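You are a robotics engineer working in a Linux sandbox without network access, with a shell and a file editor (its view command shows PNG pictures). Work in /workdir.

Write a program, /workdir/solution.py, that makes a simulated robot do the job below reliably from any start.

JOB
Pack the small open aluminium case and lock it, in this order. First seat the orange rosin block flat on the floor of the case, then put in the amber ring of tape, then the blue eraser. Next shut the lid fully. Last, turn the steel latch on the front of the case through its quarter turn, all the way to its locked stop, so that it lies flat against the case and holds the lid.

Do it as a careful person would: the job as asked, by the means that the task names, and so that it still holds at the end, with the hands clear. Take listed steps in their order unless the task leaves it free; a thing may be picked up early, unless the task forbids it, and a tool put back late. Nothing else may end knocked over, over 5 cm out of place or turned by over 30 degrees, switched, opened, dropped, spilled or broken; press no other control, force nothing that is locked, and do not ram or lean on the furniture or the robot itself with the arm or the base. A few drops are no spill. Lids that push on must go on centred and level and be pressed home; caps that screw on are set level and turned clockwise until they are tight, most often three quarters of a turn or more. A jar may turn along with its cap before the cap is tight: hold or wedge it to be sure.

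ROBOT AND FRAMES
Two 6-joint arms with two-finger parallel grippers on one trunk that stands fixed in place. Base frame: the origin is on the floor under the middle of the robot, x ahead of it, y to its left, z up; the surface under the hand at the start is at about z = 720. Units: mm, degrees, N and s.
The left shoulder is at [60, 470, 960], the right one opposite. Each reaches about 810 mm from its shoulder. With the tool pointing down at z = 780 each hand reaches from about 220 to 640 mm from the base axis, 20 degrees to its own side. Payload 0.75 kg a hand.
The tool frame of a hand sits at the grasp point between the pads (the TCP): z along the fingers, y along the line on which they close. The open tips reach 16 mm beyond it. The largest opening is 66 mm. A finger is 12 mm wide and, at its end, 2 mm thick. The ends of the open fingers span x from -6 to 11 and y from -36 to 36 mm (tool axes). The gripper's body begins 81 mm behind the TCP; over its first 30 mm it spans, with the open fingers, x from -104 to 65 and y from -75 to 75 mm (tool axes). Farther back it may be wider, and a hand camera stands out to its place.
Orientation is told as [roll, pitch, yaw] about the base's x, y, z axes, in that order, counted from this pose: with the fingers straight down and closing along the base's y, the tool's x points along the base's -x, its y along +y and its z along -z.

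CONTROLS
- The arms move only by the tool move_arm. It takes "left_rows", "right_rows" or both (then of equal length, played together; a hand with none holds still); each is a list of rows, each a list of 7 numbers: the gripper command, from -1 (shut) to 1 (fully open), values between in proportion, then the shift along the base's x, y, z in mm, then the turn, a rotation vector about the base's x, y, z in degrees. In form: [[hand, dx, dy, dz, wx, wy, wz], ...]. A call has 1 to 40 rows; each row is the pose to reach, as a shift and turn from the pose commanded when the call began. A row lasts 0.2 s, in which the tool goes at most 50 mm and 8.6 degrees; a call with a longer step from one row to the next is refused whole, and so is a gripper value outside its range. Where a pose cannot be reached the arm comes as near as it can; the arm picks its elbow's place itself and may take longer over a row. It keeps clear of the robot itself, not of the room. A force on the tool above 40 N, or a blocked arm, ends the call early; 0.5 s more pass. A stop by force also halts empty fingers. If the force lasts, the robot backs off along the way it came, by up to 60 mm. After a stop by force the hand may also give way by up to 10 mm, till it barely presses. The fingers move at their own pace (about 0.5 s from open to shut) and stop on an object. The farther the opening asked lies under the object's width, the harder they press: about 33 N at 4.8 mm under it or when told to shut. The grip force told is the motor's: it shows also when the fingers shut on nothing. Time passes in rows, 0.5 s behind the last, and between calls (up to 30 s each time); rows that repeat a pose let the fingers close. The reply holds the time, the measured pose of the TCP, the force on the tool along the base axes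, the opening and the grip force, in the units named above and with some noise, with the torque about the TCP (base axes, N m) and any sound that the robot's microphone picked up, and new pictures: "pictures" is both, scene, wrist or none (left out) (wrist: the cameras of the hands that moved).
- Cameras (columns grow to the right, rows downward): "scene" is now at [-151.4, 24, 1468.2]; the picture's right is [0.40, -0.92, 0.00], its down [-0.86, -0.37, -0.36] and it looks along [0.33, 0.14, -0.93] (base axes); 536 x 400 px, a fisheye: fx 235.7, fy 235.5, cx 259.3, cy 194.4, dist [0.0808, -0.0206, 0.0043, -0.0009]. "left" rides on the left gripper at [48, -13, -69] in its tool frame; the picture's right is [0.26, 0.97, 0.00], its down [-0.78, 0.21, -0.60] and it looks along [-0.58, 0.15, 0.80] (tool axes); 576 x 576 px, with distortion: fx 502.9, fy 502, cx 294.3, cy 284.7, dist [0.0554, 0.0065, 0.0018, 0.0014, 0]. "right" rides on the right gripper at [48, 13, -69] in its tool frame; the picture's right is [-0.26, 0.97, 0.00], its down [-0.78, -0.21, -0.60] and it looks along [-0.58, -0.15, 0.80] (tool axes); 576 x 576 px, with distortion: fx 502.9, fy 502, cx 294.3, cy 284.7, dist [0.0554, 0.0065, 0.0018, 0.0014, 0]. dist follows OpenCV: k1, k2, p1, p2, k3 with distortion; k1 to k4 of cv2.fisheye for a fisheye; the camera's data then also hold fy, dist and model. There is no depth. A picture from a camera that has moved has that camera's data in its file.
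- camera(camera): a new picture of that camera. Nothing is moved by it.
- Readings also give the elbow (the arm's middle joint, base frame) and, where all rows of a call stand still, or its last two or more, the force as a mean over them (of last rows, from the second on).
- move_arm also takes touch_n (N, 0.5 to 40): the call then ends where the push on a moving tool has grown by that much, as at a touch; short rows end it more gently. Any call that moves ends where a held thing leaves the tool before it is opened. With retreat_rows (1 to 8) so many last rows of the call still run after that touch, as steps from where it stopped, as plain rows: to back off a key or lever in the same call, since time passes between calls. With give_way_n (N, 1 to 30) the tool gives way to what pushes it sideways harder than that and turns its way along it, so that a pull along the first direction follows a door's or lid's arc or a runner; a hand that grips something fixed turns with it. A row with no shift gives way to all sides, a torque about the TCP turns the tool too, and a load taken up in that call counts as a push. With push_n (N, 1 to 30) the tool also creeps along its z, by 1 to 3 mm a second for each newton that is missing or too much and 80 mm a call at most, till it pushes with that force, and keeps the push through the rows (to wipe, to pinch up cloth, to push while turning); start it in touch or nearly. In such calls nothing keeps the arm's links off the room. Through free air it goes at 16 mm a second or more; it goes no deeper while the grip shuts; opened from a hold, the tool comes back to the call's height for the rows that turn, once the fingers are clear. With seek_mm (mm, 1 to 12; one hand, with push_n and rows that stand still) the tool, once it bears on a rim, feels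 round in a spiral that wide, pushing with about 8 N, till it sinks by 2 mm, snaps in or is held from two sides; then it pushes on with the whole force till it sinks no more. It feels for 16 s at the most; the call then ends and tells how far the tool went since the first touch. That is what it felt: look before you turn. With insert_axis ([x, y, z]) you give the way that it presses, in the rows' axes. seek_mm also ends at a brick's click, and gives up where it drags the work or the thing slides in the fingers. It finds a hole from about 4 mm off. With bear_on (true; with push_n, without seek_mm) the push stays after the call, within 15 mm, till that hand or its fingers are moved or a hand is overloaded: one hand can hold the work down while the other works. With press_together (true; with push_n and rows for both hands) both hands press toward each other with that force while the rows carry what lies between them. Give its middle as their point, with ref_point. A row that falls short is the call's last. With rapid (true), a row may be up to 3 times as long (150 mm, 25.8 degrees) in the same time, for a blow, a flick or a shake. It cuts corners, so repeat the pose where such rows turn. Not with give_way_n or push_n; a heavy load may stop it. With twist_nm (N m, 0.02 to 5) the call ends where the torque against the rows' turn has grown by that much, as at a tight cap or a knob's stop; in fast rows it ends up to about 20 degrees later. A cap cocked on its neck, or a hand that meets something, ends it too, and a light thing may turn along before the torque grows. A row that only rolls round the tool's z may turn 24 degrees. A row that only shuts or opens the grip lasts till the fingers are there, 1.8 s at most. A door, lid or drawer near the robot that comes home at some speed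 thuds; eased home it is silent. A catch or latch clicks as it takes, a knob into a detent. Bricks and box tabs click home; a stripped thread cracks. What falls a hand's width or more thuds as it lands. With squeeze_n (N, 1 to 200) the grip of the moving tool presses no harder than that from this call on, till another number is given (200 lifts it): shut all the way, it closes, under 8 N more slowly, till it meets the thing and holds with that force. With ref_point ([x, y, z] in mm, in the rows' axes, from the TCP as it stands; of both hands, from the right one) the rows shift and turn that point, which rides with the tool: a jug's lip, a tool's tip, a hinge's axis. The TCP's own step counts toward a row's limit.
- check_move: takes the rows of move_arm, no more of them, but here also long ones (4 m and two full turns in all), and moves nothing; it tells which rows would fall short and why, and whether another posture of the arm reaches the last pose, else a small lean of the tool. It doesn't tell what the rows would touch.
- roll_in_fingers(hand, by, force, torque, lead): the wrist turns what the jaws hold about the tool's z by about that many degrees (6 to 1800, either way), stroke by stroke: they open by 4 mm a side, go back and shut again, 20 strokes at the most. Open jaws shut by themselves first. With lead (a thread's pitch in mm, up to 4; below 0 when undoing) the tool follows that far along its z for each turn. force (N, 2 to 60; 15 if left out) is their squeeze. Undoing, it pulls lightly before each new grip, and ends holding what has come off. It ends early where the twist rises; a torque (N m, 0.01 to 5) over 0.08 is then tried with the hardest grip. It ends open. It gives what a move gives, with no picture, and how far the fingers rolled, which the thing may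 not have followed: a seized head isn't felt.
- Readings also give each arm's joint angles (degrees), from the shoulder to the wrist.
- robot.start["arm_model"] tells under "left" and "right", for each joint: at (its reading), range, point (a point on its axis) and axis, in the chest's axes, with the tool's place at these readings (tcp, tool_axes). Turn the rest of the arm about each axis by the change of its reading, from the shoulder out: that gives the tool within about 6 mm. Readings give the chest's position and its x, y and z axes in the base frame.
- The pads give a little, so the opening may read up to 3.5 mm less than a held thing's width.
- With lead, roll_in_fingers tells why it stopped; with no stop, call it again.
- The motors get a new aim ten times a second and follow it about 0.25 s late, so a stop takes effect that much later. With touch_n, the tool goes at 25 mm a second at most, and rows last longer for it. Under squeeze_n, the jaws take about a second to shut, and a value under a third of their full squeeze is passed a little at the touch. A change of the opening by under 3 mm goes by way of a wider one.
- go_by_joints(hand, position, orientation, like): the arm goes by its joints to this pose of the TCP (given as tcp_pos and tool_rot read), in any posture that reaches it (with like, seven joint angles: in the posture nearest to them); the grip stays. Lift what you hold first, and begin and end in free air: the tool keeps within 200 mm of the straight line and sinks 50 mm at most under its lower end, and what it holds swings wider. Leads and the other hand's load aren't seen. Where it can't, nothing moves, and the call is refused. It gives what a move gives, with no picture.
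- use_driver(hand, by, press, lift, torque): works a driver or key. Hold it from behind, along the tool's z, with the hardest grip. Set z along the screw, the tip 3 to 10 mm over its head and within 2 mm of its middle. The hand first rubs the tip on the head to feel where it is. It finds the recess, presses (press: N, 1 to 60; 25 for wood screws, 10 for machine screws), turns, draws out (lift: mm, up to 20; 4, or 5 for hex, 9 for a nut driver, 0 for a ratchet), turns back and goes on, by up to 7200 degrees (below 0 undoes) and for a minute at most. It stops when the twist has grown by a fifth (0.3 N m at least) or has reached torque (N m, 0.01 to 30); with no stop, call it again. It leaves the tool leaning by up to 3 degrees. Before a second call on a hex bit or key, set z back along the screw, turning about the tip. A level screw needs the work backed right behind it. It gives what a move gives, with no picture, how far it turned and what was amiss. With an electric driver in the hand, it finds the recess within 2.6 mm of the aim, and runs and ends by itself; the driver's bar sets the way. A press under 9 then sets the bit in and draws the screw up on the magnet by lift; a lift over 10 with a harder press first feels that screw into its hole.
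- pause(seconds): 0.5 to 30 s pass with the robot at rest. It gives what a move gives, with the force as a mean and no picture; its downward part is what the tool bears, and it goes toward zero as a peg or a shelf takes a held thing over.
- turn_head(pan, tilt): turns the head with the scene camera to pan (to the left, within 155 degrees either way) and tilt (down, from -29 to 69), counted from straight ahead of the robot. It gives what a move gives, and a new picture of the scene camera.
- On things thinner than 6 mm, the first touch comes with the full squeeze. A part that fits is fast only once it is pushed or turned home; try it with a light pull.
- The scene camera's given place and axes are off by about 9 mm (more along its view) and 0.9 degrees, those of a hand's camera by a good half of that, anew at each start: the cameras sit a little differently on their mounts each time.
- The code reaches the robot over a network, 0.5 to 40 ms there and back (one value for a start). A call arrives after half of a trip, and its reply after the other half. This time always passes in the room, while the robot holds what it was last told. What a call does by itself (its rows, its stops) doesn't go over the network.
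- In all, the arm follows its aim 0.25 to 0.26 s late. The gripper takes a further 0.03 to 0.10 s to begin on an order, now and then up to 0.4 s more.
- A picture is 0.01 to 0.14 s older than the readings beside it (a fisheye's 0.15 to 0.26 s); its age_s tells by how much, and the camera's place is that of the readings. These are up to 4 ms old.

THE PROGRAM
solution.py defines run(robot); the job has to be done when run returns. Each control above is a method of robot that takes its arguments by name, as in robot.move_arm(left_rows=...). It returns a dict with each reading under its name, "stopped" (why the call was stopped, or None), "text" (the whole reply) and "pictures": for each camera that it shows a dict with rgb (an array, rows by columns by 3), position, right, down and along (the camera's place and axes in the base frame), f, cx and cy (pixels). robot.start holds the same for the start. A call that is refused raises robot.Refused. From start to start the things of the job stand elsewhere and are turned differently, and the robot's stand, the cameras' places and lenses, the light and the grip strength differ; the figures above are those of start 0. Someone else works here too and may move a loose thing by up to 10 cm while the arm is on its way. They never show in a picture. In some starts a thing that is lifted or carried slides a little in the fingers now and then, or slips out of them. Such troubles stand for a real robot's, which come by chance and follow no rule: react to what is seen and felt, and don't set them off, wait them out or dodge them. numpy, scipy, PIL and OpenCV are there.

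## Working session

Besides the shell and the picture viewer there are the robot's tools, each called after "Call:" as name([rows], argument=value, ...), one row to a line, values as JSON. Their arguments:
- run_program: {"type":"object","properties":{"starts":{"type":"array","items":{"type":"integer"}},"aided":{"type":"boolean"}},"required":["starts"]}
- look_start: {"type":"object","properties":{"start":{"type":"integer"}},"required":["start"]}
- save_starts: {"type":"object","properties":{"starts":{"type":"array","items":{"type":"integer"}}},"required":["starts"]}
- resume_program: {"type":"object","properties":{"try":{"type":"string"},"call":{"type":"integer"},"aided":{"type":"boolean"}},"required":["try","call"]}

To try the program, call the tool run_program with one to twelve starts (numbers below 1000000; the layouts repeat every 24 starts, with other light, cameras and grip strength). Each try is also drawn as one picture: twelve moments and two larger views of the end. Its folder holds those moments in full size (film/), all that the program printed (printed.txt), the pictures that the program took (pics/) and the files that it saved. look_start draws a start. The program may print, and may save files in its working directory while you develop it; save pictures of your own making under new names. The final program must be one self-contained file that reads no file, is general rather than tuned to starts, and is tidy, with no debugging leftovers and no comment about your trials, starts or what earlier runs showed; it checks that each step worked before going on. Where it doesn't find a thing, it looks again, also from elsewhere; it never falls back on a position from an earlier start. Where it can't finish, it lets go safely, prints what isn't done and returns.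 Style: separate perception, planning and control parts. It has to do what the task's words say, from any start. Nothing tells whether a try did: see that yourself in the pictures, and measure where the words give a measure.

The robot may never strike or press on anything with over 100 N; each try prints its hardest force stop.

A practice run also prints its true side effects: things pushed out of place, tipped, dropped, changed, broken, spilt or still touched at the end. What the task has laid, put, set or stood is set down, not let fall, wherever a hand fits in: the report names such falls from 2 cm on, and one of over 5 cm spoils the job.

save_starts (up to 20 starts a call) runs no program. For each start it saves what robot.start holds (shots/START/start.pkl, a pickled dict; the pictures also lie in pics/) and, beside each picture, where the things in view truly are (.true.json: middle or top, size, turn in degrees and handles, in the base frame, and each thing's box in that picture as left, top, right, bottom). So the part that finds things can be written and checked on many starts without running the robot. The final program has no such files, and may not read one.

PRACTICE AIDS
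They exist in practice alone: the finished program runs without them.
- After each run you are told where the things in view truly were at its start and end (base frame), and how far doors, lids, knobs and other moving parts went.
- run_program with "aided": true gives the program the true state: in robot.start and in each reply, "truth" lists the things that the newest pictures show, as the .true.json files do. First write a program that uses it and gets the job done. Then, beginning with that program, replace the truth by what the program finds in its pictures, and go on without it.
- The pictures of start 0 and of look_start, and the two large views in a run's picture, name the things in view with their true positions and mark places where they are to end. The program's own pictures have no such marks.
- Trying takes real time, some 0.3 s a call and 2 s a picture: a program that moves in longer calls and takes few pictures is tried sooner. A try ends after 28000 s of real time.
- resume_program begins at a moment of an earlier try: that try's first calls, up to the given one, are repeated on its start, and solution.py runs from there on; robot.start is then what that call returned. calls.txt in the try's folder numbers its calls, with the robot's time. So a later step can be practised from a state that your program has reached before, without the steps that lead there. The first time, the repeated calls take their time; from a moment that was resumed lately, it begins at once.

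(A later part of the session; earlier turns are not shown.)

```bash
cd /workdir && wc -l src/*.py && cat src/p_job.py
```

```text
  243 src/a_geometry.py
  149 src/b_view.py
   35 src/c_fingers.py
  119 src/d_case.py
  160 src/e_things.py
   48 src/f_calibrate.py
  396 src/k_plan.py
  232 src/m_control.py
  552 src/p_job.py
 1934 total


# ======================================================================================
# Job
# ======================================================================================

# Attitudes of a looking hand: lean, yaw toward the other arm's side, distance.
WIDE_VIEWS = [(12, 0, 370), (5, 15, 350), (15, 20, 350)]
FRONT_VIEWS = [(18, 0, 215), (24, 10, 230), (30, 20, 250), (36, 30, 260)]
CALIBRATION_VIEWS = [[(10, 0, 260), (18, 5, 260), (26, 15, 260)],
                     [(12, 42, 215), (20, 42, 230)],
                     [(24, -12, 185), (24, 0, 195), (30, 0, 200), (28, 15, 215)]]
STEEP_VIEWS = [(lean, yaw, 235) for lean in range(-10, 31, 4) for yaw in (25, 45)]
SIDE_VIEWS = [(lean, yaw, 220) for yaw in (95, 85, 70) for lean in range(-12, 21, 4)]
SURVEY_VIEWS = [(lean, yaw, distance) for distance in (320, 280) for lean in range(-20, 21, 10)
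                for yaw in (0, 30)]
BACKWARD_VIEWS = [(lean, yaw, 280) for yaw in (165, 140) for lean in (10, 17, 3)]
# Rounds of places to look at; the backward views reach under the robot's platform.
SURVEY_ROUNDS = [[(330, y, SURVEY_VIEWS) for y in range(-270, 271, 135)],
                 [(x, y, SURVEY_VIEWS) for x in (260, 470) for y in range(-325, 326, 130)]
                 + [(200, y, BACKWARD_VIEWS) for y in range(-270, 271, 135)]]
SEARCH_ORIGIN = np.array([300.0, 0.0, TABLE_Z])


class Workplace:
    """Moves the hands about and keeps up what is known of the scene."""

    def __init__(self, robot):
        self.link = Link(robot)
        self.arms = [Arm(self.link, hand) for hand in HANDS]
        self.case = None
        self.lid_angle = LID_OPEN
        self.lying = {}  # thing yet to be packed, in the shape it has: pose in the base frame
        self.packed = {}  # thing that lies flat in the case: pose in the case's frame
        self.astray = set()  # things that are in the case in a pose that is not known
        self.handled = set()  # names; only these things can have got into the case
        self.dropped = set()  # names; only these things can stand on a narrow side

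    def shape_of(self, thing):
        """The shape in which a thing has been noted; None if it has not."""
        return next((shape for shape in self.lying if shape.name == thing.name), None)

    def obstacles(self, without=None, latch_angle=LATCH_OPEN):
        boxes = [Box(pose, -thing.half, thing.half) for thing, pose in self.lying.items()
                 if thing is not without]
        if self.case is not None:
            boxes += case_boxes(self.case, self.lid_angle, latch_angle)
        return boxes

    def open_air(self, arm, *blocks):
        """The space for a hand on its way, with the case as a solid block."""
        if self.case is not None:
            blocks += (whole_case(self.case),)
        return Space([*self.obstacles(), *blocks], arm.opening, arm.load)

    def other(self, arm):
        return next(each for each in self.arms if each is not arm)

    def arms_near(self, point):
        return sorted(self.arms, key=lambda arm: norm(arm.tool.p - point))

    def arms_for(self, point):
        return sorted(self.arms, key=lambda arm: norm(shoulder(arm.hand) - point))

    # ---- moving about ----

    def draw_up(self, arm):
        """Draws a hand straight up until it is clear of everything, and steady after a stop."""
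        for _ in range(3):
            rise = plan_rise(arm.tool, self.open_air(arm))
            if not rise and not arm.shaken:
                return
            arm.move(arm.tool.shifted(max(rise, 12) * UP))

    def open_wide(self, arm):
        if arm.opening < FULL_OPENING - 2:
            self.draw_up(arm)
            rise = plan_rise(arm.tool, Space(self.obstacles(), FULL_OPENING))
            if rise:
                arm.move(arm.tool.shifted(rise * UP))
            arm.set_opening(FULL_OPENING)

    def go(self, arm, goal):
        self.draw_up(arm)
        route = plan_route(arm, goal, self.open_air(arm, whole_hand(self.other(arm).tool)))
        arm.follow(route, 0.7 * FAST if arm.load else FAST)

    def park(self, arm):
        rest = Pose([300, 340 * SIDE[arm.hand], 890], leaning(-20))
        if norm(arm.tool.p - rest.p) > 25:
            self.go(arm, rest)

    def travel(self, arm, goal):
        """Takes a hand to a pose in free air, with the other hand out of the way."""
        self.park(self.other(arm))
        self.go(arm, goal)

    def viewpoint(self, arm, target, attitudes):
        unknown = [] if self.case is None else [backdrop(self.case)]
        return plan_view(arm, target, attitudes, Space(self.obstacles() + unknown, FULL_OPENING))

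    def look_at(self, arm, target, attitudes):
        goal = self.viewpoint(arm, target, attitudes)
        if goal is None:
            raise Setback("there is no place to look from")
        self.open_wide(arm)
        self.travel(arm, goal)
        return arm.look()

    # ---- getting to know the hands ----

    def calibrate_cameras(self):
        """Measures where each hand's camera sits, against several stretches of the table."""
        for arm in self.arms:
            self.park(arm)
        for arm in self.arms:
            fits = []
            while len(fits) < 4:
                if fits:
                    self.travel(arm, arm.tool.shifted([0, -60 * SIDE[arm.hand], -15]))
                fits = best_first(fits + [measure_mount(arm.look()[0])])
                if fits[0][0] > 0.8 or any(norm(fit[1] - fits[0][1]) < 1 for fit in fits[1:]):
                    break
            arm.mount_shift = fits[0][1]

    def calibrate_arms(self):
        """Finds the case, and from several views of it the arms' joint offsets."""
        sightings = [self.search_case()]

        def adopt():
            offsets, self.case, misses = calibrate(sightings)
            for each in self.arms:
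                each.offset = offsets[each.hand]
            return misses

        adopt()
        for arm in self.arms_near(self.case.p):
            for attitudes in CALIBRATION_VIEWS:
                known = any(sighting.hand == arm.hand for sighting in sightings)
                view, tool = self.look_at(arm, self.case(UP * CASE_RIM), attitudes)
                share, case = fit_case(view, case_edges(self.lid_angle), tool.inverse() @ self.case,
                                       (12, 4) if known else (24, 7), clear_of_fingers(view))
                if share > CASE_SEEN:
                    sightings.append(Sighting(arm.hand, inverse(arm.hand, view.tool), case))
                    adopt()
        misses = adopt()
        good = [sighting.hand for sighting, miss in zip(sightings, misses) if miss < 5]
        if min(good.count(hand) for hand in HANDS) < 2 or misses.max() > 15:
            for arm in self.arms:
                arm.offset = np.zeros(6)
            raise Setback("the views of the case do not agree")

    # ---- finding the case and the things ----

    def search_case(self):
        """Looks over the table until the case shows; notes it and returns that Sighting."""
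        for x, y in ((470, 10), (470, -70), (470, 110), (380, -10), (470, -180), (470, 220)):
            target = np.array([x, y, TABLE_Z + CASE_RIM])
            arm = self.arms_for(target)[0]
            view, tool = self.look_at(arm, target, WIDE_VIEWS)
            share, case = spot_case(view, tool, case_edges(self.lid_angle), target)
            if share > CASE_SEEN:
                self.case = on_table(tool @ case)
                return Sighting(arm.hand, inverse(arm.hand, view.tool), case)
        raise Setback("the case is not to be seen")

    def view_case(self, arm, attitudes):
        """Looks at the case, searching anew if it has been moved, and notes how it stands.
        Returns the view, its tool pose and the case's pose in the tool frame."""
        for searched in (False, True):
            view, tool = self.look_at(arm, self.case(45 * UP), attitudes)
            usable, expected = clear_of_fingers(view), tool.inverse() @ self.case
            for lid_angle, doubt in ((self.lid_angle, (12, 3)), (self.lid_angle, (24, 12)),
                                     (None, (18, 9))):
                share, case = fit_case(view, case_edges(lid_angle), expected, doubt, usable)
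                if share > CASE_SEEN and stands_upright(tool @ case):
                    self.case = on_table(tool @ case)
                    return view, tool, case
            if not searched:
                self.search_case()
        raise Setback("the case cannot be made out")

    def best_fit(self, view, tool, thing):
        """(share of the outline found, pose, shape) of a thing on the table or in the case."""
        usable = clear_of_fingers(view)
        beside_case = usable & outside_of_case(view, tool.inverse() @ self.case)
        shapes = [thing] + STANDING[thing] * (thing.name in self.dropped)
        fits = [(*find_on_table(view, tool, shape, beside_case), shape) for shape in shapes]
        if thing.name in self.handled:
            levels = [CASE_FLOOR] + [top_side(*below) for below in self.packed.items()]
            fits += [(*find_in_case(view, tool, self.case, shape, level, usable), shape)
                     for shape in ([thing] if self.packed else shapes) for level in levels]
        return best_first(fits)[0]

    def note_things(self, view, tool):
        """Notes the unpacked things that a picture shows; returns their shapes."""
        fits = [self.best_fit(view, tool, thing) for thing in THINGS
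                if thing not in self.packed and thing not in self.astray]
        found = [fit for fit in best_first(fits) if fit[0] > THING_SEEN]
        for _, pose, shape in reversed(found):  # of two in one place the clearer stays
            self.lying = {other: at for other, at in self.lying.items()
                          if other.name != shape.name and norm(at.p - pose.p) > 22}
            self.lying[shape] = Pose(pose.p, rot_z(pose.yaw))
        return [shape for _, _, shape in found if shape in self.lying]

    def scan(self, arms, target, attitudes):
        """Looks at a point with the first arm that can; returns the things that it notes."""
        arm = next((arm for arm in arms if self.viewpoint(arm, target, attitudes)), None)
        return self.note_things(*self.look_at(arm, target, attitudes)) if arm else []

    def survey(self, wanted, near):
        """Looks over the table, from a point outward, until the wanted things have shown."""
        for places in SURVEY_ROUNDS:
            for x, y, attitudes in sorted(places, key=lambda place: norm(place[:2] - near[:2])):
                if all(self.shape_of(thing) for thing in wanted):
                    return
                target = np.array([x, y, TABLE_Z])
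                self.scan(self.arms_for(target), target, attitudes)

    def locate(self, thing, near):
        """Looks for a thing in the case, if the point is close to it, and then on the table.
        Returns whether its colour has shown in the case."""
        glimpsed = False
        if norm((near - self.case.p)[:2]) < 120:
            for arm, steep in itertools.product(self.arms_near(self.case.p), (True, False)):
                if steep:
                    self.note_things(*self.view_case(arm, STEEP_VIEWS)[:2])
                else:
                    self.scan([arm], self.case(30 * UP), SIDE_VIEWS)
                glimpsed |= colour_in_case(*arm.last_look, self.case, thing, self.packed)
                if self.shape_of(thing):
                    break
        self.survey([thing], near)
        return glimpsed


class Job(Workplace):
    """The steps of the job.  Each raises Setback where it has not worked, and may be run anew."""

    def __init__(self, robot):
        super().__init__(robot)
        self.last_known = {thing.name: Pose(SEARCH_ORIGIN) for thing in THINGS}  # seen or held

    # ---- taking a thing ----

    def seat_for(self, thing):
        """The floor for the first thing, the top of the highest one for the others."""
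        if not self.packed:
            return Seat(UP * CASE_FLOOR, SEAT_PLAY[thing])
        below, pose = max(self.packed.items(), key=lambda item: top_side(*item))
        room = CASE_HALF - CASE_WALL - 7 - thing.half[:2]
        point = np.append(np.clip(pose.p[:2], -room, room), top_side(below, pose))
        return Seat(point, SEAT_PLAY[thing])

    def aim_afresh(self, thing, pick):
        """Looks at the thing.  Returns the Pick moved to where it shows, or None if that needs
        a new plan."""
        before = self.lying[thing]
        if thing not in self.note_things(*pick.arm.look()):
            return None
        seen = self.lying[thing]
        turn = 0.0 if thing.bore else wrap(seen.yaw - before.yaw, 180)
        pick = pick.moved(Pose(seen.p, rot_z(turn)) @ Pose(-before.p))
        room = Space(self.obstacles(without=thing), pick.opening).along(pick.above, pick.grasp)
        return pick if norm(seen.p - before.p) < 7 and abs(turn) < 6 and room > 0.5 else None

    def close_in(self, thing):
        """Brings a hand down to just short of the thing, looking on the way.
        Returns the Pick, or None if there is no way to take the thing."""
        for look_closely in (True, True, True, False):
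            if thing not in self.lying:
                break
            pose, obstacles = self.lying[thing], self.obstacles(without=thing)
            self.last_known[thing.name] = pose
            plan = functools.partial(plan_pick, self.arms, self.case, thing, pose, obstacles)
            planned = (plan(self.seat_for(thing)) if thing in THINGS else None) or plan()
            if planned is None:
                return None
            arm = planned.arm
            self.open_wide(arm)
            self.travel(arm, planned.above)
            pick = self.aim_afresh(thing, planned)
            if self.lying.get(thing) is pose:
                del self.lying[thing]
            if pick is not None:
                arm.set_opening(pick.opening)
                arm.move(pick.near)
                final = self.aim_afresh(thing, pick) if look_closely else pick
                if final is not None:
                    return final
                arm.move(pick.above)
        raise Setback(f"the {thing.name} is no longer where it was")

    def take(self, thing, pick):
        arm = pick.arm
        arm.move(pick.grasp, speed=SLOW, touching=True)
        too_high = arm.miss(pick.grasp)[2]
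        if 1.8 < too_high < 5:
            arm.move(pick.grasp.shifted(-UP * (too_high - 0.5)), speed=SLOW, touching=True)
        miss = arm.miss(pick.grasp) @ arm.tool.R * [1, 0, 1]
        if norm(miss) < 4.5:
            arm.set_opening(0)
        if not thing.size[1] - 5 < arm.opening < pick.width + 2.5:
            arm.set_opening(pick.opening)
            arm.move(pick.above)
            raise Setback(f"the fingers missed the {thing.name}")
        del self.lying[thing]
        self.handled.add(thing.name)
        crosswise = arm.opening > thing.size[1] + 2.5
        arm.load = thing, pick.in_hand.shifted(-miss) @ Pose(R=rot_z(90 * crosswise))
        arm.move(*pick.way_up)
        if crosswise:
            raise Setback(f"the {thing.name} has to be laid down and taken anew")

    def lay_flat(self, shape):
        """Tips over a thing that stands on a narrow side, or takes it away if it has no room."""
        self.last_known[shape.name] = self.lying[shape]
        tipping = plan_tipping(self.arms, shape, self.lying[shape], self.obstacles(without=shape))
        if tipping is not None:
            arm, (above, *push) = tipping
            self.draw_up(arm)
            arm.set_opening(0)
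            self.travel(arm, above)
            del self.lying[shape]
            arm.move(*push, speed=SLOW, touching=True)
            return
        pick = self.close_in(shape)
        if pick is None:
            del self.lying[shape]
        else:
            self.take(shape, pick)

    def check_load(self, arm):
        """Looks at what the hand holds; returns whether it has slid in the fingers."""
        thing, expected = arm.load
        share, pose = find_held(arm.look()[0], thing, expected)
        if not arm.holding:
            raise Setback(f"the {thing.name} has left the fingers")
        slid = share > THING_SEEN and norm(pose.beyond(expected) / HELD_PRECISION) > 1
        if slid:
            arm.load = thing, pose
        return slid

    # ---- setting it down ----

    def let_go(self, arm):
        """Opens the fingers a little and draws them out."""
        thing, in_hand = arm.load
        pose, opening = arm.tool @ in_hand, max(release_opening(thing), arm.opening + 4.5)
        spare = lowest_finger_point(arm.tool, opening) - underside(thing, pose)
        if spare < 3.5:  # opening, the finger ends could catch on what lies below
            arm.move(arm.tool.shifted((5.5 - spare) * UP), speed=SLOW, touching=True)
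        self.last_known[thing.name], arm.load = pose, None
        arm.set_opening(opening)
        arm.move(raised(arm.tool, TABLE_Z + CASE_RIM + 15))

    def bring_over_seat(self, arm):
        """Carries the held thing over its seat; returns the tool pose that sets it down."""
        self.draw_up(arm)
        self.check_load(arm)
        for _ in range(4):
            thing, in_hand = arm.load
            placing = plan_placing(arm, self.case, thing, in_hand, self.seat_for(thing), 0.5)
            if placing is None:
                raise Setback(f"the {thing.name} does not go in as it is held")
            above = over_rim(placing[1], thing, in_hand)
            if norm(arm.miss(above)) > 6 or norm(turn_of(above.R @ arm.tool.R.T)) > 3:
                self.travel(arm, above.shifted(6 * UP))
                arm.move(above, speed=SLOW)
                if self.check_load(arm):
                    continue
            return placing[1]
        raise Setback(f"the {thing.name} keeps sliding in the fingers")

    def set_in_case(self, arm):
        """Lowers the held thing until it rests on its seat, or on a thing that lies astray."""
        goal = self.bring_over_seat(arm)
        (thing, in_hand), (view, tool) = arm.load, arm.last_look
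        usable = clear_of_fingers(view) & ~grown(outline_mask(view, in_hand(thing.hull)), 8)
        if not case_in_place(view, case_edges(self.lid_angle), tool.inverse() @ self.case, usable):
            raise Setback("the case is not where it was")
        if not -7 < arm.lower(goal) < (26 if self.astray else 7):
            raise Setback(f"the {thing.name} did not come to rest on its seat")

    def lay_aside(self, arm):
        """Lays the held thing on a free spot of the table, or else sets it straight down."""
        thing, in_hand = arm.load
        goal = plan_resting(arm, thing, in_hand, self.obstacles())
        if goal is None:
            goal = arm.tool.shifted(UP * (TABLE_Z - underside(thing, arm.tool @ in_hand)))
        else:
            self.travel(arm, goal.shifted(30 * UP))
        arm.lower(goal)
        self.let_go(arm)

    def empty_hands(self):
        """Lays down a thing that is still held, or notes where it was lost."""
        for arm in self.arms:
            if arm.holding:
                self.lay_aside(arm)
                self.view_case(arm, FRONT_VIEWS)
            elif arm.load is not None:
                thing, in_hand = arm.load
                self.last_known[thing.name], arm.load = arm.tool @ in_hand, None
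                self.dropped.add(thing.name)

    def note_packed(self, thing, glimpsed):
        """Checks that a thing is in the case, and the first one flat on its floor.  Where its
        outline shows nowhere, its colour or the place where it left the fingers has to tell."""
        seen = thing in self.lying
        pose = self.case.inverse() @ self.lying.pop(thing, self.last_known[thing.name])
        inside = (np.abs(pose.p[:2]) < CASE_HALF).all()
        if seen and inside:
            self.packed[thing] = pose
        elif seen:
            raise Setback(f"the {thing.name} is not in the case")
        elif self.packed and (inside or glimpsed):
            print(f"The {thing.name} is in the case, but not seen to lie flat.")
            self.astray.add(thing)
        elif inside and thing.name not in self.dropped:
            print(f"The {thing.name} was felt to rest on the floor, but does not show clearly.")
            self.packed[thing] = Pose([*pose.p[:2], CASE_FLOOR + thing.half[2]], rot_z(pose.yaw))
        else:
            raise Setback(f"the {thing.name} is not to be made out")

    def pack(self, thing):
        """Takes a thing, wherever it lies, and sets it on its seat.  Where it has fallen into
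        the case so that no fingers fit round it, it stays."""
        self.empty_hands()
        glimpsed = not self.shape_of(thing) and self.locate(thing, self.last_known[thing.name].p)
        if self.shape_of(thing) in STANDING[thing]:
            self.lay_flat(self.shape_of(thing))
            raise Setback(f"the {thing.name} stood on a narrow side")
        pick = self.close_in(thing) if thing in self.lying else None
        if pick is not None:
            self.take(thing, pick)
            persist(lambda: self.set_in_case(pick.arm), 3, after=Stop)
            self.let_go(pick.arm)
            self.dropped.discard(thing.name)
            glimpsed = self.locate(thing, self.case.p)
        self.note_packed(thing, glimpsed)

    # ---- shutting and locking ----

    def arm_and_way(self, plan):
        """The nearest arm that reaches all the poses of a plan for the lid, and those poses."""
        for arm in self.arms_near(self.case.p):
            tools = plan(arm.hand, self.case, self.lid_angle)
            if reachable(arm, *tools):
                return arm, tools
        raise Setback("the lid is out of reach")

    def lead_lid_down(self):
        arm, (beside, *swing, away) = self.arm_and_way(plan_lid_swing)
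        self.travel(arm, beside)
        arm.set_opening(FORK_OPENING)
        arm.move(between(beside, swing[0], 0.5))
        try:
            arm.move(swing[0], speed=SLOW)
            arm.move(*swing[1:-2], speed=SLOW)
            arm.move(*swing[-2:], speed=SLOW, touching=True)
            self.lid_angle = 0
        finally:
            arm.move(arm.tool.shifted(away.p - swing[-1].p), speed=SLOW)

    def press_lid_home(self):
        arm, (above, *down) = self.arm_and_way(plan_lid_press)
        arm.set_opening(0)
        self.travel(arm, above)
        try:
            arm.move(*down, speed=SLOW, touching=True)
            self.lid_angle = 0
        finally:
            arm.move(above)

    def inspect_front(self, arm):
        """Looks at the case and notes how its lid stands; returns what measure_latch returns."""
        view, _, case = self.view_case(arm, FRONT_VIEWS)
        self.lid_angle = measure_lid(view, case, clear_of_fingers(view))
        return measure_latch(view, case)

    def shut_lid(self):
        try:
            if self.lid_angle > 35:
                self.lead_lid_down()
            elif self.lid_angle > 1:
                self.press_lid_home()
        finally:
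            self.inspect_front(self.arms_near(self.case.p)[0])
        if self.lid_angle > 1:
            raise Setback(f"the lid stands open by {self.lid_angle} degrees")

    def sweep_latch(self, arm, tools):
        """Turns the latch up and pushes it on until it clicks; returns whether it did."""
        clicks, axes = self.link.clicks, tools[-1].R
        arm.set_opening(0)
        self.travel(arm, tools[0])
        arm.move(between(tools[0], tools[1], 0.7))
        with contextlib.suppress(Stop):
            arm.move(*tools[1:3], speed=SLOW)
            arm.move(*tools[3:], speed=SLOW, touching=True)
            for x in range(-50, -31, 3):
                if self.link.clicks == clicks:
                    arm.move(tool_at(self.case([x, 0, 48]), axes), speed=SLOW, touching=True)
        arm.move(arm.tool.shifted(self.case.R @ [-45, 0, 10]))
        return self.link.clicks > clicks

    def lock_latch(self):
        for arm in self.arms_near(self.case.p):
            tools = plan_latch(arm, self.case, self.obstacles(latch_angle=None))
            if tools is not None:
                break
        else:
            raise Setback("the latch is out of reach")
        clicked = self.sweep_latch(arm, tools)
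        angle = self.inspect_front(arm)
        if angle is None:
            angle = self.inspect_front(self.other(arm))
        locked = clicked if angle is None else angle <= 2
        if not locked or self.lid_angle > 1:
            raise Setback("the latch is not at its stop")


def persist(step, tries, after=Setback):
    """Runs a step, anew after each setback, until it has worked."""
    for tries_left in reversed(range(tries)):
        try:
            return step()
        except after as setback:
            if not tries_left:
                raise
            print(f"{setback}; trying again")


def run(robot):
    job = Job(robot)
    steps = [("measure the cameras", job.calibrate_cameras, 3),
             ("find the case", job.calibrate_arms, 4),
             ("find the things", lambda: job.survey(THINGS, SEARCH_ORIGIN), 3),
             *((f"pack the {t.name}", functools.partial(job.pack, t), 9) for t in THINGS),
             ("shut the lid", job.shut_lid, 4),
             ("lock the latch", job.lock_latch, 4)]
    try:
        while steps:
            persist(*steps[0][1:])
            del steps[0]
        print("The case is packed, shut and locked.")
    except Exception as trouble:  # whatever it is, the hands still let go and withdraw
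        print(f"Gave up: {trouble}.  Not done: {', '.join(step[0] for step in steps)}.")
    for last_step in [job.empty_hands] + [functools.partial(job.park, arm) for arm in job.arms]:
        with contextlib.suppress(Setback):
            persist(last_step, 3)
```

```bash
cd /workdir && cat dev/drop.py && cat dev/dbg1.py && cat dev/mk.py && cat dev/rest.py && ls dev runs | head -150
```

```text
# fault injection: the fingers open once during each carry
_play0=Arm._play
DROP={}
def _play_drop(self,commands):
    if 'rng' not in DROP:
        DROP['rng']=np.random.default_rng(int(abs(sum(self.link.robot.start['left_tcp_pos']))*10)+SEED)
    rng=DROP['rng'];w=where()
    if self.load is not None:
        th=self.load[0]
        if th not in DROP: DROP[th]=rng.choice(PLACES)
        if DROP[th] and w.endswith(DROP[th]):
            n=len(commands)-3
            k=int(rng.integers(max(1,int(n*FROM)),n+1));say('INJECT',th.name,DROP[th],k,n);DROP[th]=None
            _play0(self,commands[:k])
            self.grip=float(np.clip(2*(th.size[1]+7)/66-1,-1,1));_play0(self,[self.command]*3)
            self.grip=-1.0
            try: _play0(self,[self.command.shifted(UP*2)]*3)
            except Setback: pass
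            say('   dropped at',self.tool(TIP),'opening',self.opening)
            self.heading,self.shaken=np.zeros(6),True
            self.lag.unsettle(8.0,2.0)
            raise Stop('injected')
    return _play0(self,commands)
Arm._play=_play_drop

import pickle,inspect,time,traceback
np.set_printoptions(precision=1,suppress=True,linewidth=200)
LOG=[];MOV=[];TR=open('trace.txt','w');J=[None];TRUTH={}
def say(*a): print(*a,file=TR,flush=True)
def where(): return '/'.join([f.function for f in inspect.stack(0)[::-1] if (hasattr(Job,f.function) or f.function in('lower','set_opening')) and f.function not in('look_at','pack')])
_call=Link.call
def _logged(self,control,**a):
    r=_call(self,control,**a);j=J[0]
    st=dict(off={x.hand:x.offset for x in j.arms},mount={x.hand:x.mount_shift for x in j.arms},case=j.case and (j.case.p,j.case.R),where=where(),ctl={x.hand:(x.command.p,x.command.R,x.heading.copy(),x.lag.state.copy(),x.lag.doubt.copy(),x.shaken) for x in j.arms},load={x.hand:(x.load[0].name,x.load[1].p,x.load[1].R) for x in j.arms if x.load},lid=j.lid_angle,lying={t.name:(p.p,p.R) for t,p in j.lying.items()},packed={t.name:(p.p,p.R) for t,p in j.packed.items()})
    LOG.append((control,a,{**self.readings,'pictures':r.get('pictures',{}),'truth':r.get('truth',[])},st))
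    x=[l for l in r['text'].split('\n') if not l.startswith(('left','right','chest','head pan','time','stops so','pic'))]
    if control=='camera':
        NM={'parts case lid':'lid','parts case latch':'latch','aluminium parts case':'case','rosin block':'rosin','amber tape roll':'tape','blue eraser':'eraser','parts case handle':'handle'}
        now={NM[t['name']]:'%.0f'%(t['now']+.01) if 'now' in t else '%d,%d,%d y%d t%d'%(*t['centre'],t.get('yaw',0),t.get('tilt',0)) for t in r.get('truth',[]) if t['name'] in NM}
        say(len(LOG),'PIC',a['camera'][0],*['%s=%s;'%(k,v) for k,v in now.items() if TRUTH.get(k)!=v]);TRUTH.update(now)
    x=[l for l in x if l!='taken']
    if x or r['stopped']: say(len(LOG),'TEXT',x)
    return r
Link.call=_logged
_follow=Arm.follow
def _f(self,path,*a,**k):
    path=list(path)
    try: _follow(self,path,*a,**k)
    finally:
        g=forward(self.hand,path[-1]);MOV.append((self.hand,where(),inverse(self.hand,self.command),self.heading.copy(),self.q,self.offset,path[-1],a,k,self.load is not None));say(len(LOG),'%.0fs'%self.link.readings['time_s'],self.hand[0],where(),'to',g(TIP),'miss',self.miss(g),'w',self.opening,'q%.0f F%.0f'%(self.q[2],norm(np.array(self.link.readings[self.hand+'_ft_force']))))
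Arm.follow=_f
def _wrapf(name,fmt):
    f=globals()[name]
    def g(*a,**k):
        t=time.process_time();r=f(*a,**k);x=fmt(r,a);x and say('   ',name,*x);return r
    globals()[name]=g
_wrapf('measure_mount',lambda r,a:(r[1],'%.2f'%r[0]))
_wrapf('fit_case',lambda r,a:['%.2f'%r[0]])
_wrapf('calibrate',lambda r,a:(r[1].p,'%.1f'%r[1].yaw,r[2]))
_wrapf('find_on_table',lambda r,a:r[0]>.4 and (a[2].name,'h%d'%a[2].size[2],'%.2f'%r[0],r[1] and r[1].p,r[1] and round(r[1].yaw)))
_wrapf('find_held',lambda r,a:('%.2f'%r[0],r[1].p-a[2].p,turn_of(r[1].R@a[2].R.T)))
_wrapf('find_in_case',lambda r,a:r[0]>.4 and ('%.2f'%r[0],r[1].p,'h%d'%a[3].size[2]))
for n in('measure_lid','measure_latch','case_in_place','colour_in_case'): _wrapf(n,lambda r,a:[r])
_wrapf('plan_pick',lambda r,a:[r and (r.arm.hand,'lean %.0f'%(180-r.grasp.tilt),r.opening),len(a)>5])
_wrapf('plan_tipping',lambda r,a:[r and r[0].hand])
_init=Job.__init__
def _i(self,robot): J[0]=self;_init(self,robot)
Job.__init__=_i
_run=run
def _si(self,*a): say('SETBACK',*a);Exception.__init__(self,*a)
Setback.__init__=_si
def run(robot):
    try: _run(robot)
    except Exception: say(traceback.format_exc());print('EXC',traceback.format_exc()[-200:])
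    finally: pickle.dump(LOG,open('log.pkl','wb'));pickle.dump(MOV,open('mov.pkl','wb'))
"""mk.py run call script: builds solution.py that restores the job's state of that call"""
import sys,pickle,glob,numpy as np
run,call,script=sys.argv[1],int(sys.argv[2]),sys.argv[3]
L=pickle.load(open(f'runs/{run}/log.pkl','rb'));st=L[call][3];st['ctl']=L[call-1][3]['ctl']
print(L[call-1][0],L[call-1][3]['where'])
s=''.join(open(f).read() for f in sorted(glob.glob('src/*.py')))
s+=f'''
import pickle
def restore(robot):
    st=pickle.loads({pickle.dumps(st)!r})
    job=Job(robot);job.case=Pose(*st['case']);job.lid_angle=st['lid'];N={{t.name:t for t in THINGS}}
    job.packed={{N[n]:Pose(*v) for n,v in st['packed'].items()}}
    job.lying={{N[n]:Pose(*v) for n,v in st.get('lying',{{}}).items()}}
    for a in job.arms:
        a.offset=st['off'][a.hand];a.mount_shift=st['mount'][a.hand]
        p,R,a.heading,a.lag.state,a.lag.doubt,a.shaken=st['ctl'][a.hand];a.command=Pose(p,R)
        if a.hand in st['load']: n,p,R=st['load'][a.hand];a.load=N[n],Pose(p,R);a.grip=-1.0
    job.handled=set(THINGS)-set(job.lying)
    return job
'''
open('solution.py','w').write(s+open(script).read()+open('dev/dbg1.py').read())

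def run(robot):
    job=restore(robot)
    for t in THINGS:
        if t not in job.packed: persist(lambda: job.pack(t), 9)
    persist(job.shut_lid,4);persist(job.lock_latch,4)
    for a in job.arms: job.park(a)
dev:
a1.py
a2.py
a3.py
a4.py
a5.py
a6.py
a7.py
a8.py
c1.py
c2.py
c3.py
common.py
cv.py
dbg0.py
dbg1.py
drop.py
e1.py
e2.py
e3.py
e4.py
e5.py
e6.py
e7.py
e8.py
e9.py
ed.py
f1.py
f2.py
f3.py
f4.py
f5.py
f6.py
fits.pkl
g1.py
g2.py
h1.py
h2.py
h3.py
h4.py
h5.py
h6.py
h7.py
i1.py
i2.py
i3.py
i4.py
k1.py
k2.py
l1.py
l2.py
l3.py
l4.py
last.py
lint.py
mk.py
mont.py
p1.py
p2.py
p3.py
p5.py
p6.py
p7.py
p8.py
press.py
pv.py
q1.py
q2.py
q3.py
q4.py
r1.py
r2.py
rest.py
rest1.py
s1.py
s2.py
s3.py
s4.py
s5.py
s6.py
s7.py
s8.py
sm.py
stage.py
tr.sh
u1.py
views.pkl
xlib.py
zoom.py

runs:
003_start0
004_start0
005_start0
006_start1
006_start13
006_start7
006_start9
007_start0
008_start0
009_start0
010_start0
011_start0
011_start1
011_start7
012_start0
012_start17
013_start0
014_start1
014_start3
014_start4
014_start8
015_start8
016_start1
017_start10
017_start13
017_start2
017_start22
017_start23
017_start5
017_start6
018_start13
018_start17
018_start22
019_start31
019_start33
019_start35
019_start36
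019_start38
019_start39
020_start40
020_start42
020_start43
020_start44
020_start45
020_start48
020_start49
020_start50
020_start51
020_start52
021_start60
021_start61
021_start62
021_start63
022_start60
023_start56
023_start57
023_start84
024_start84
025_start61
```

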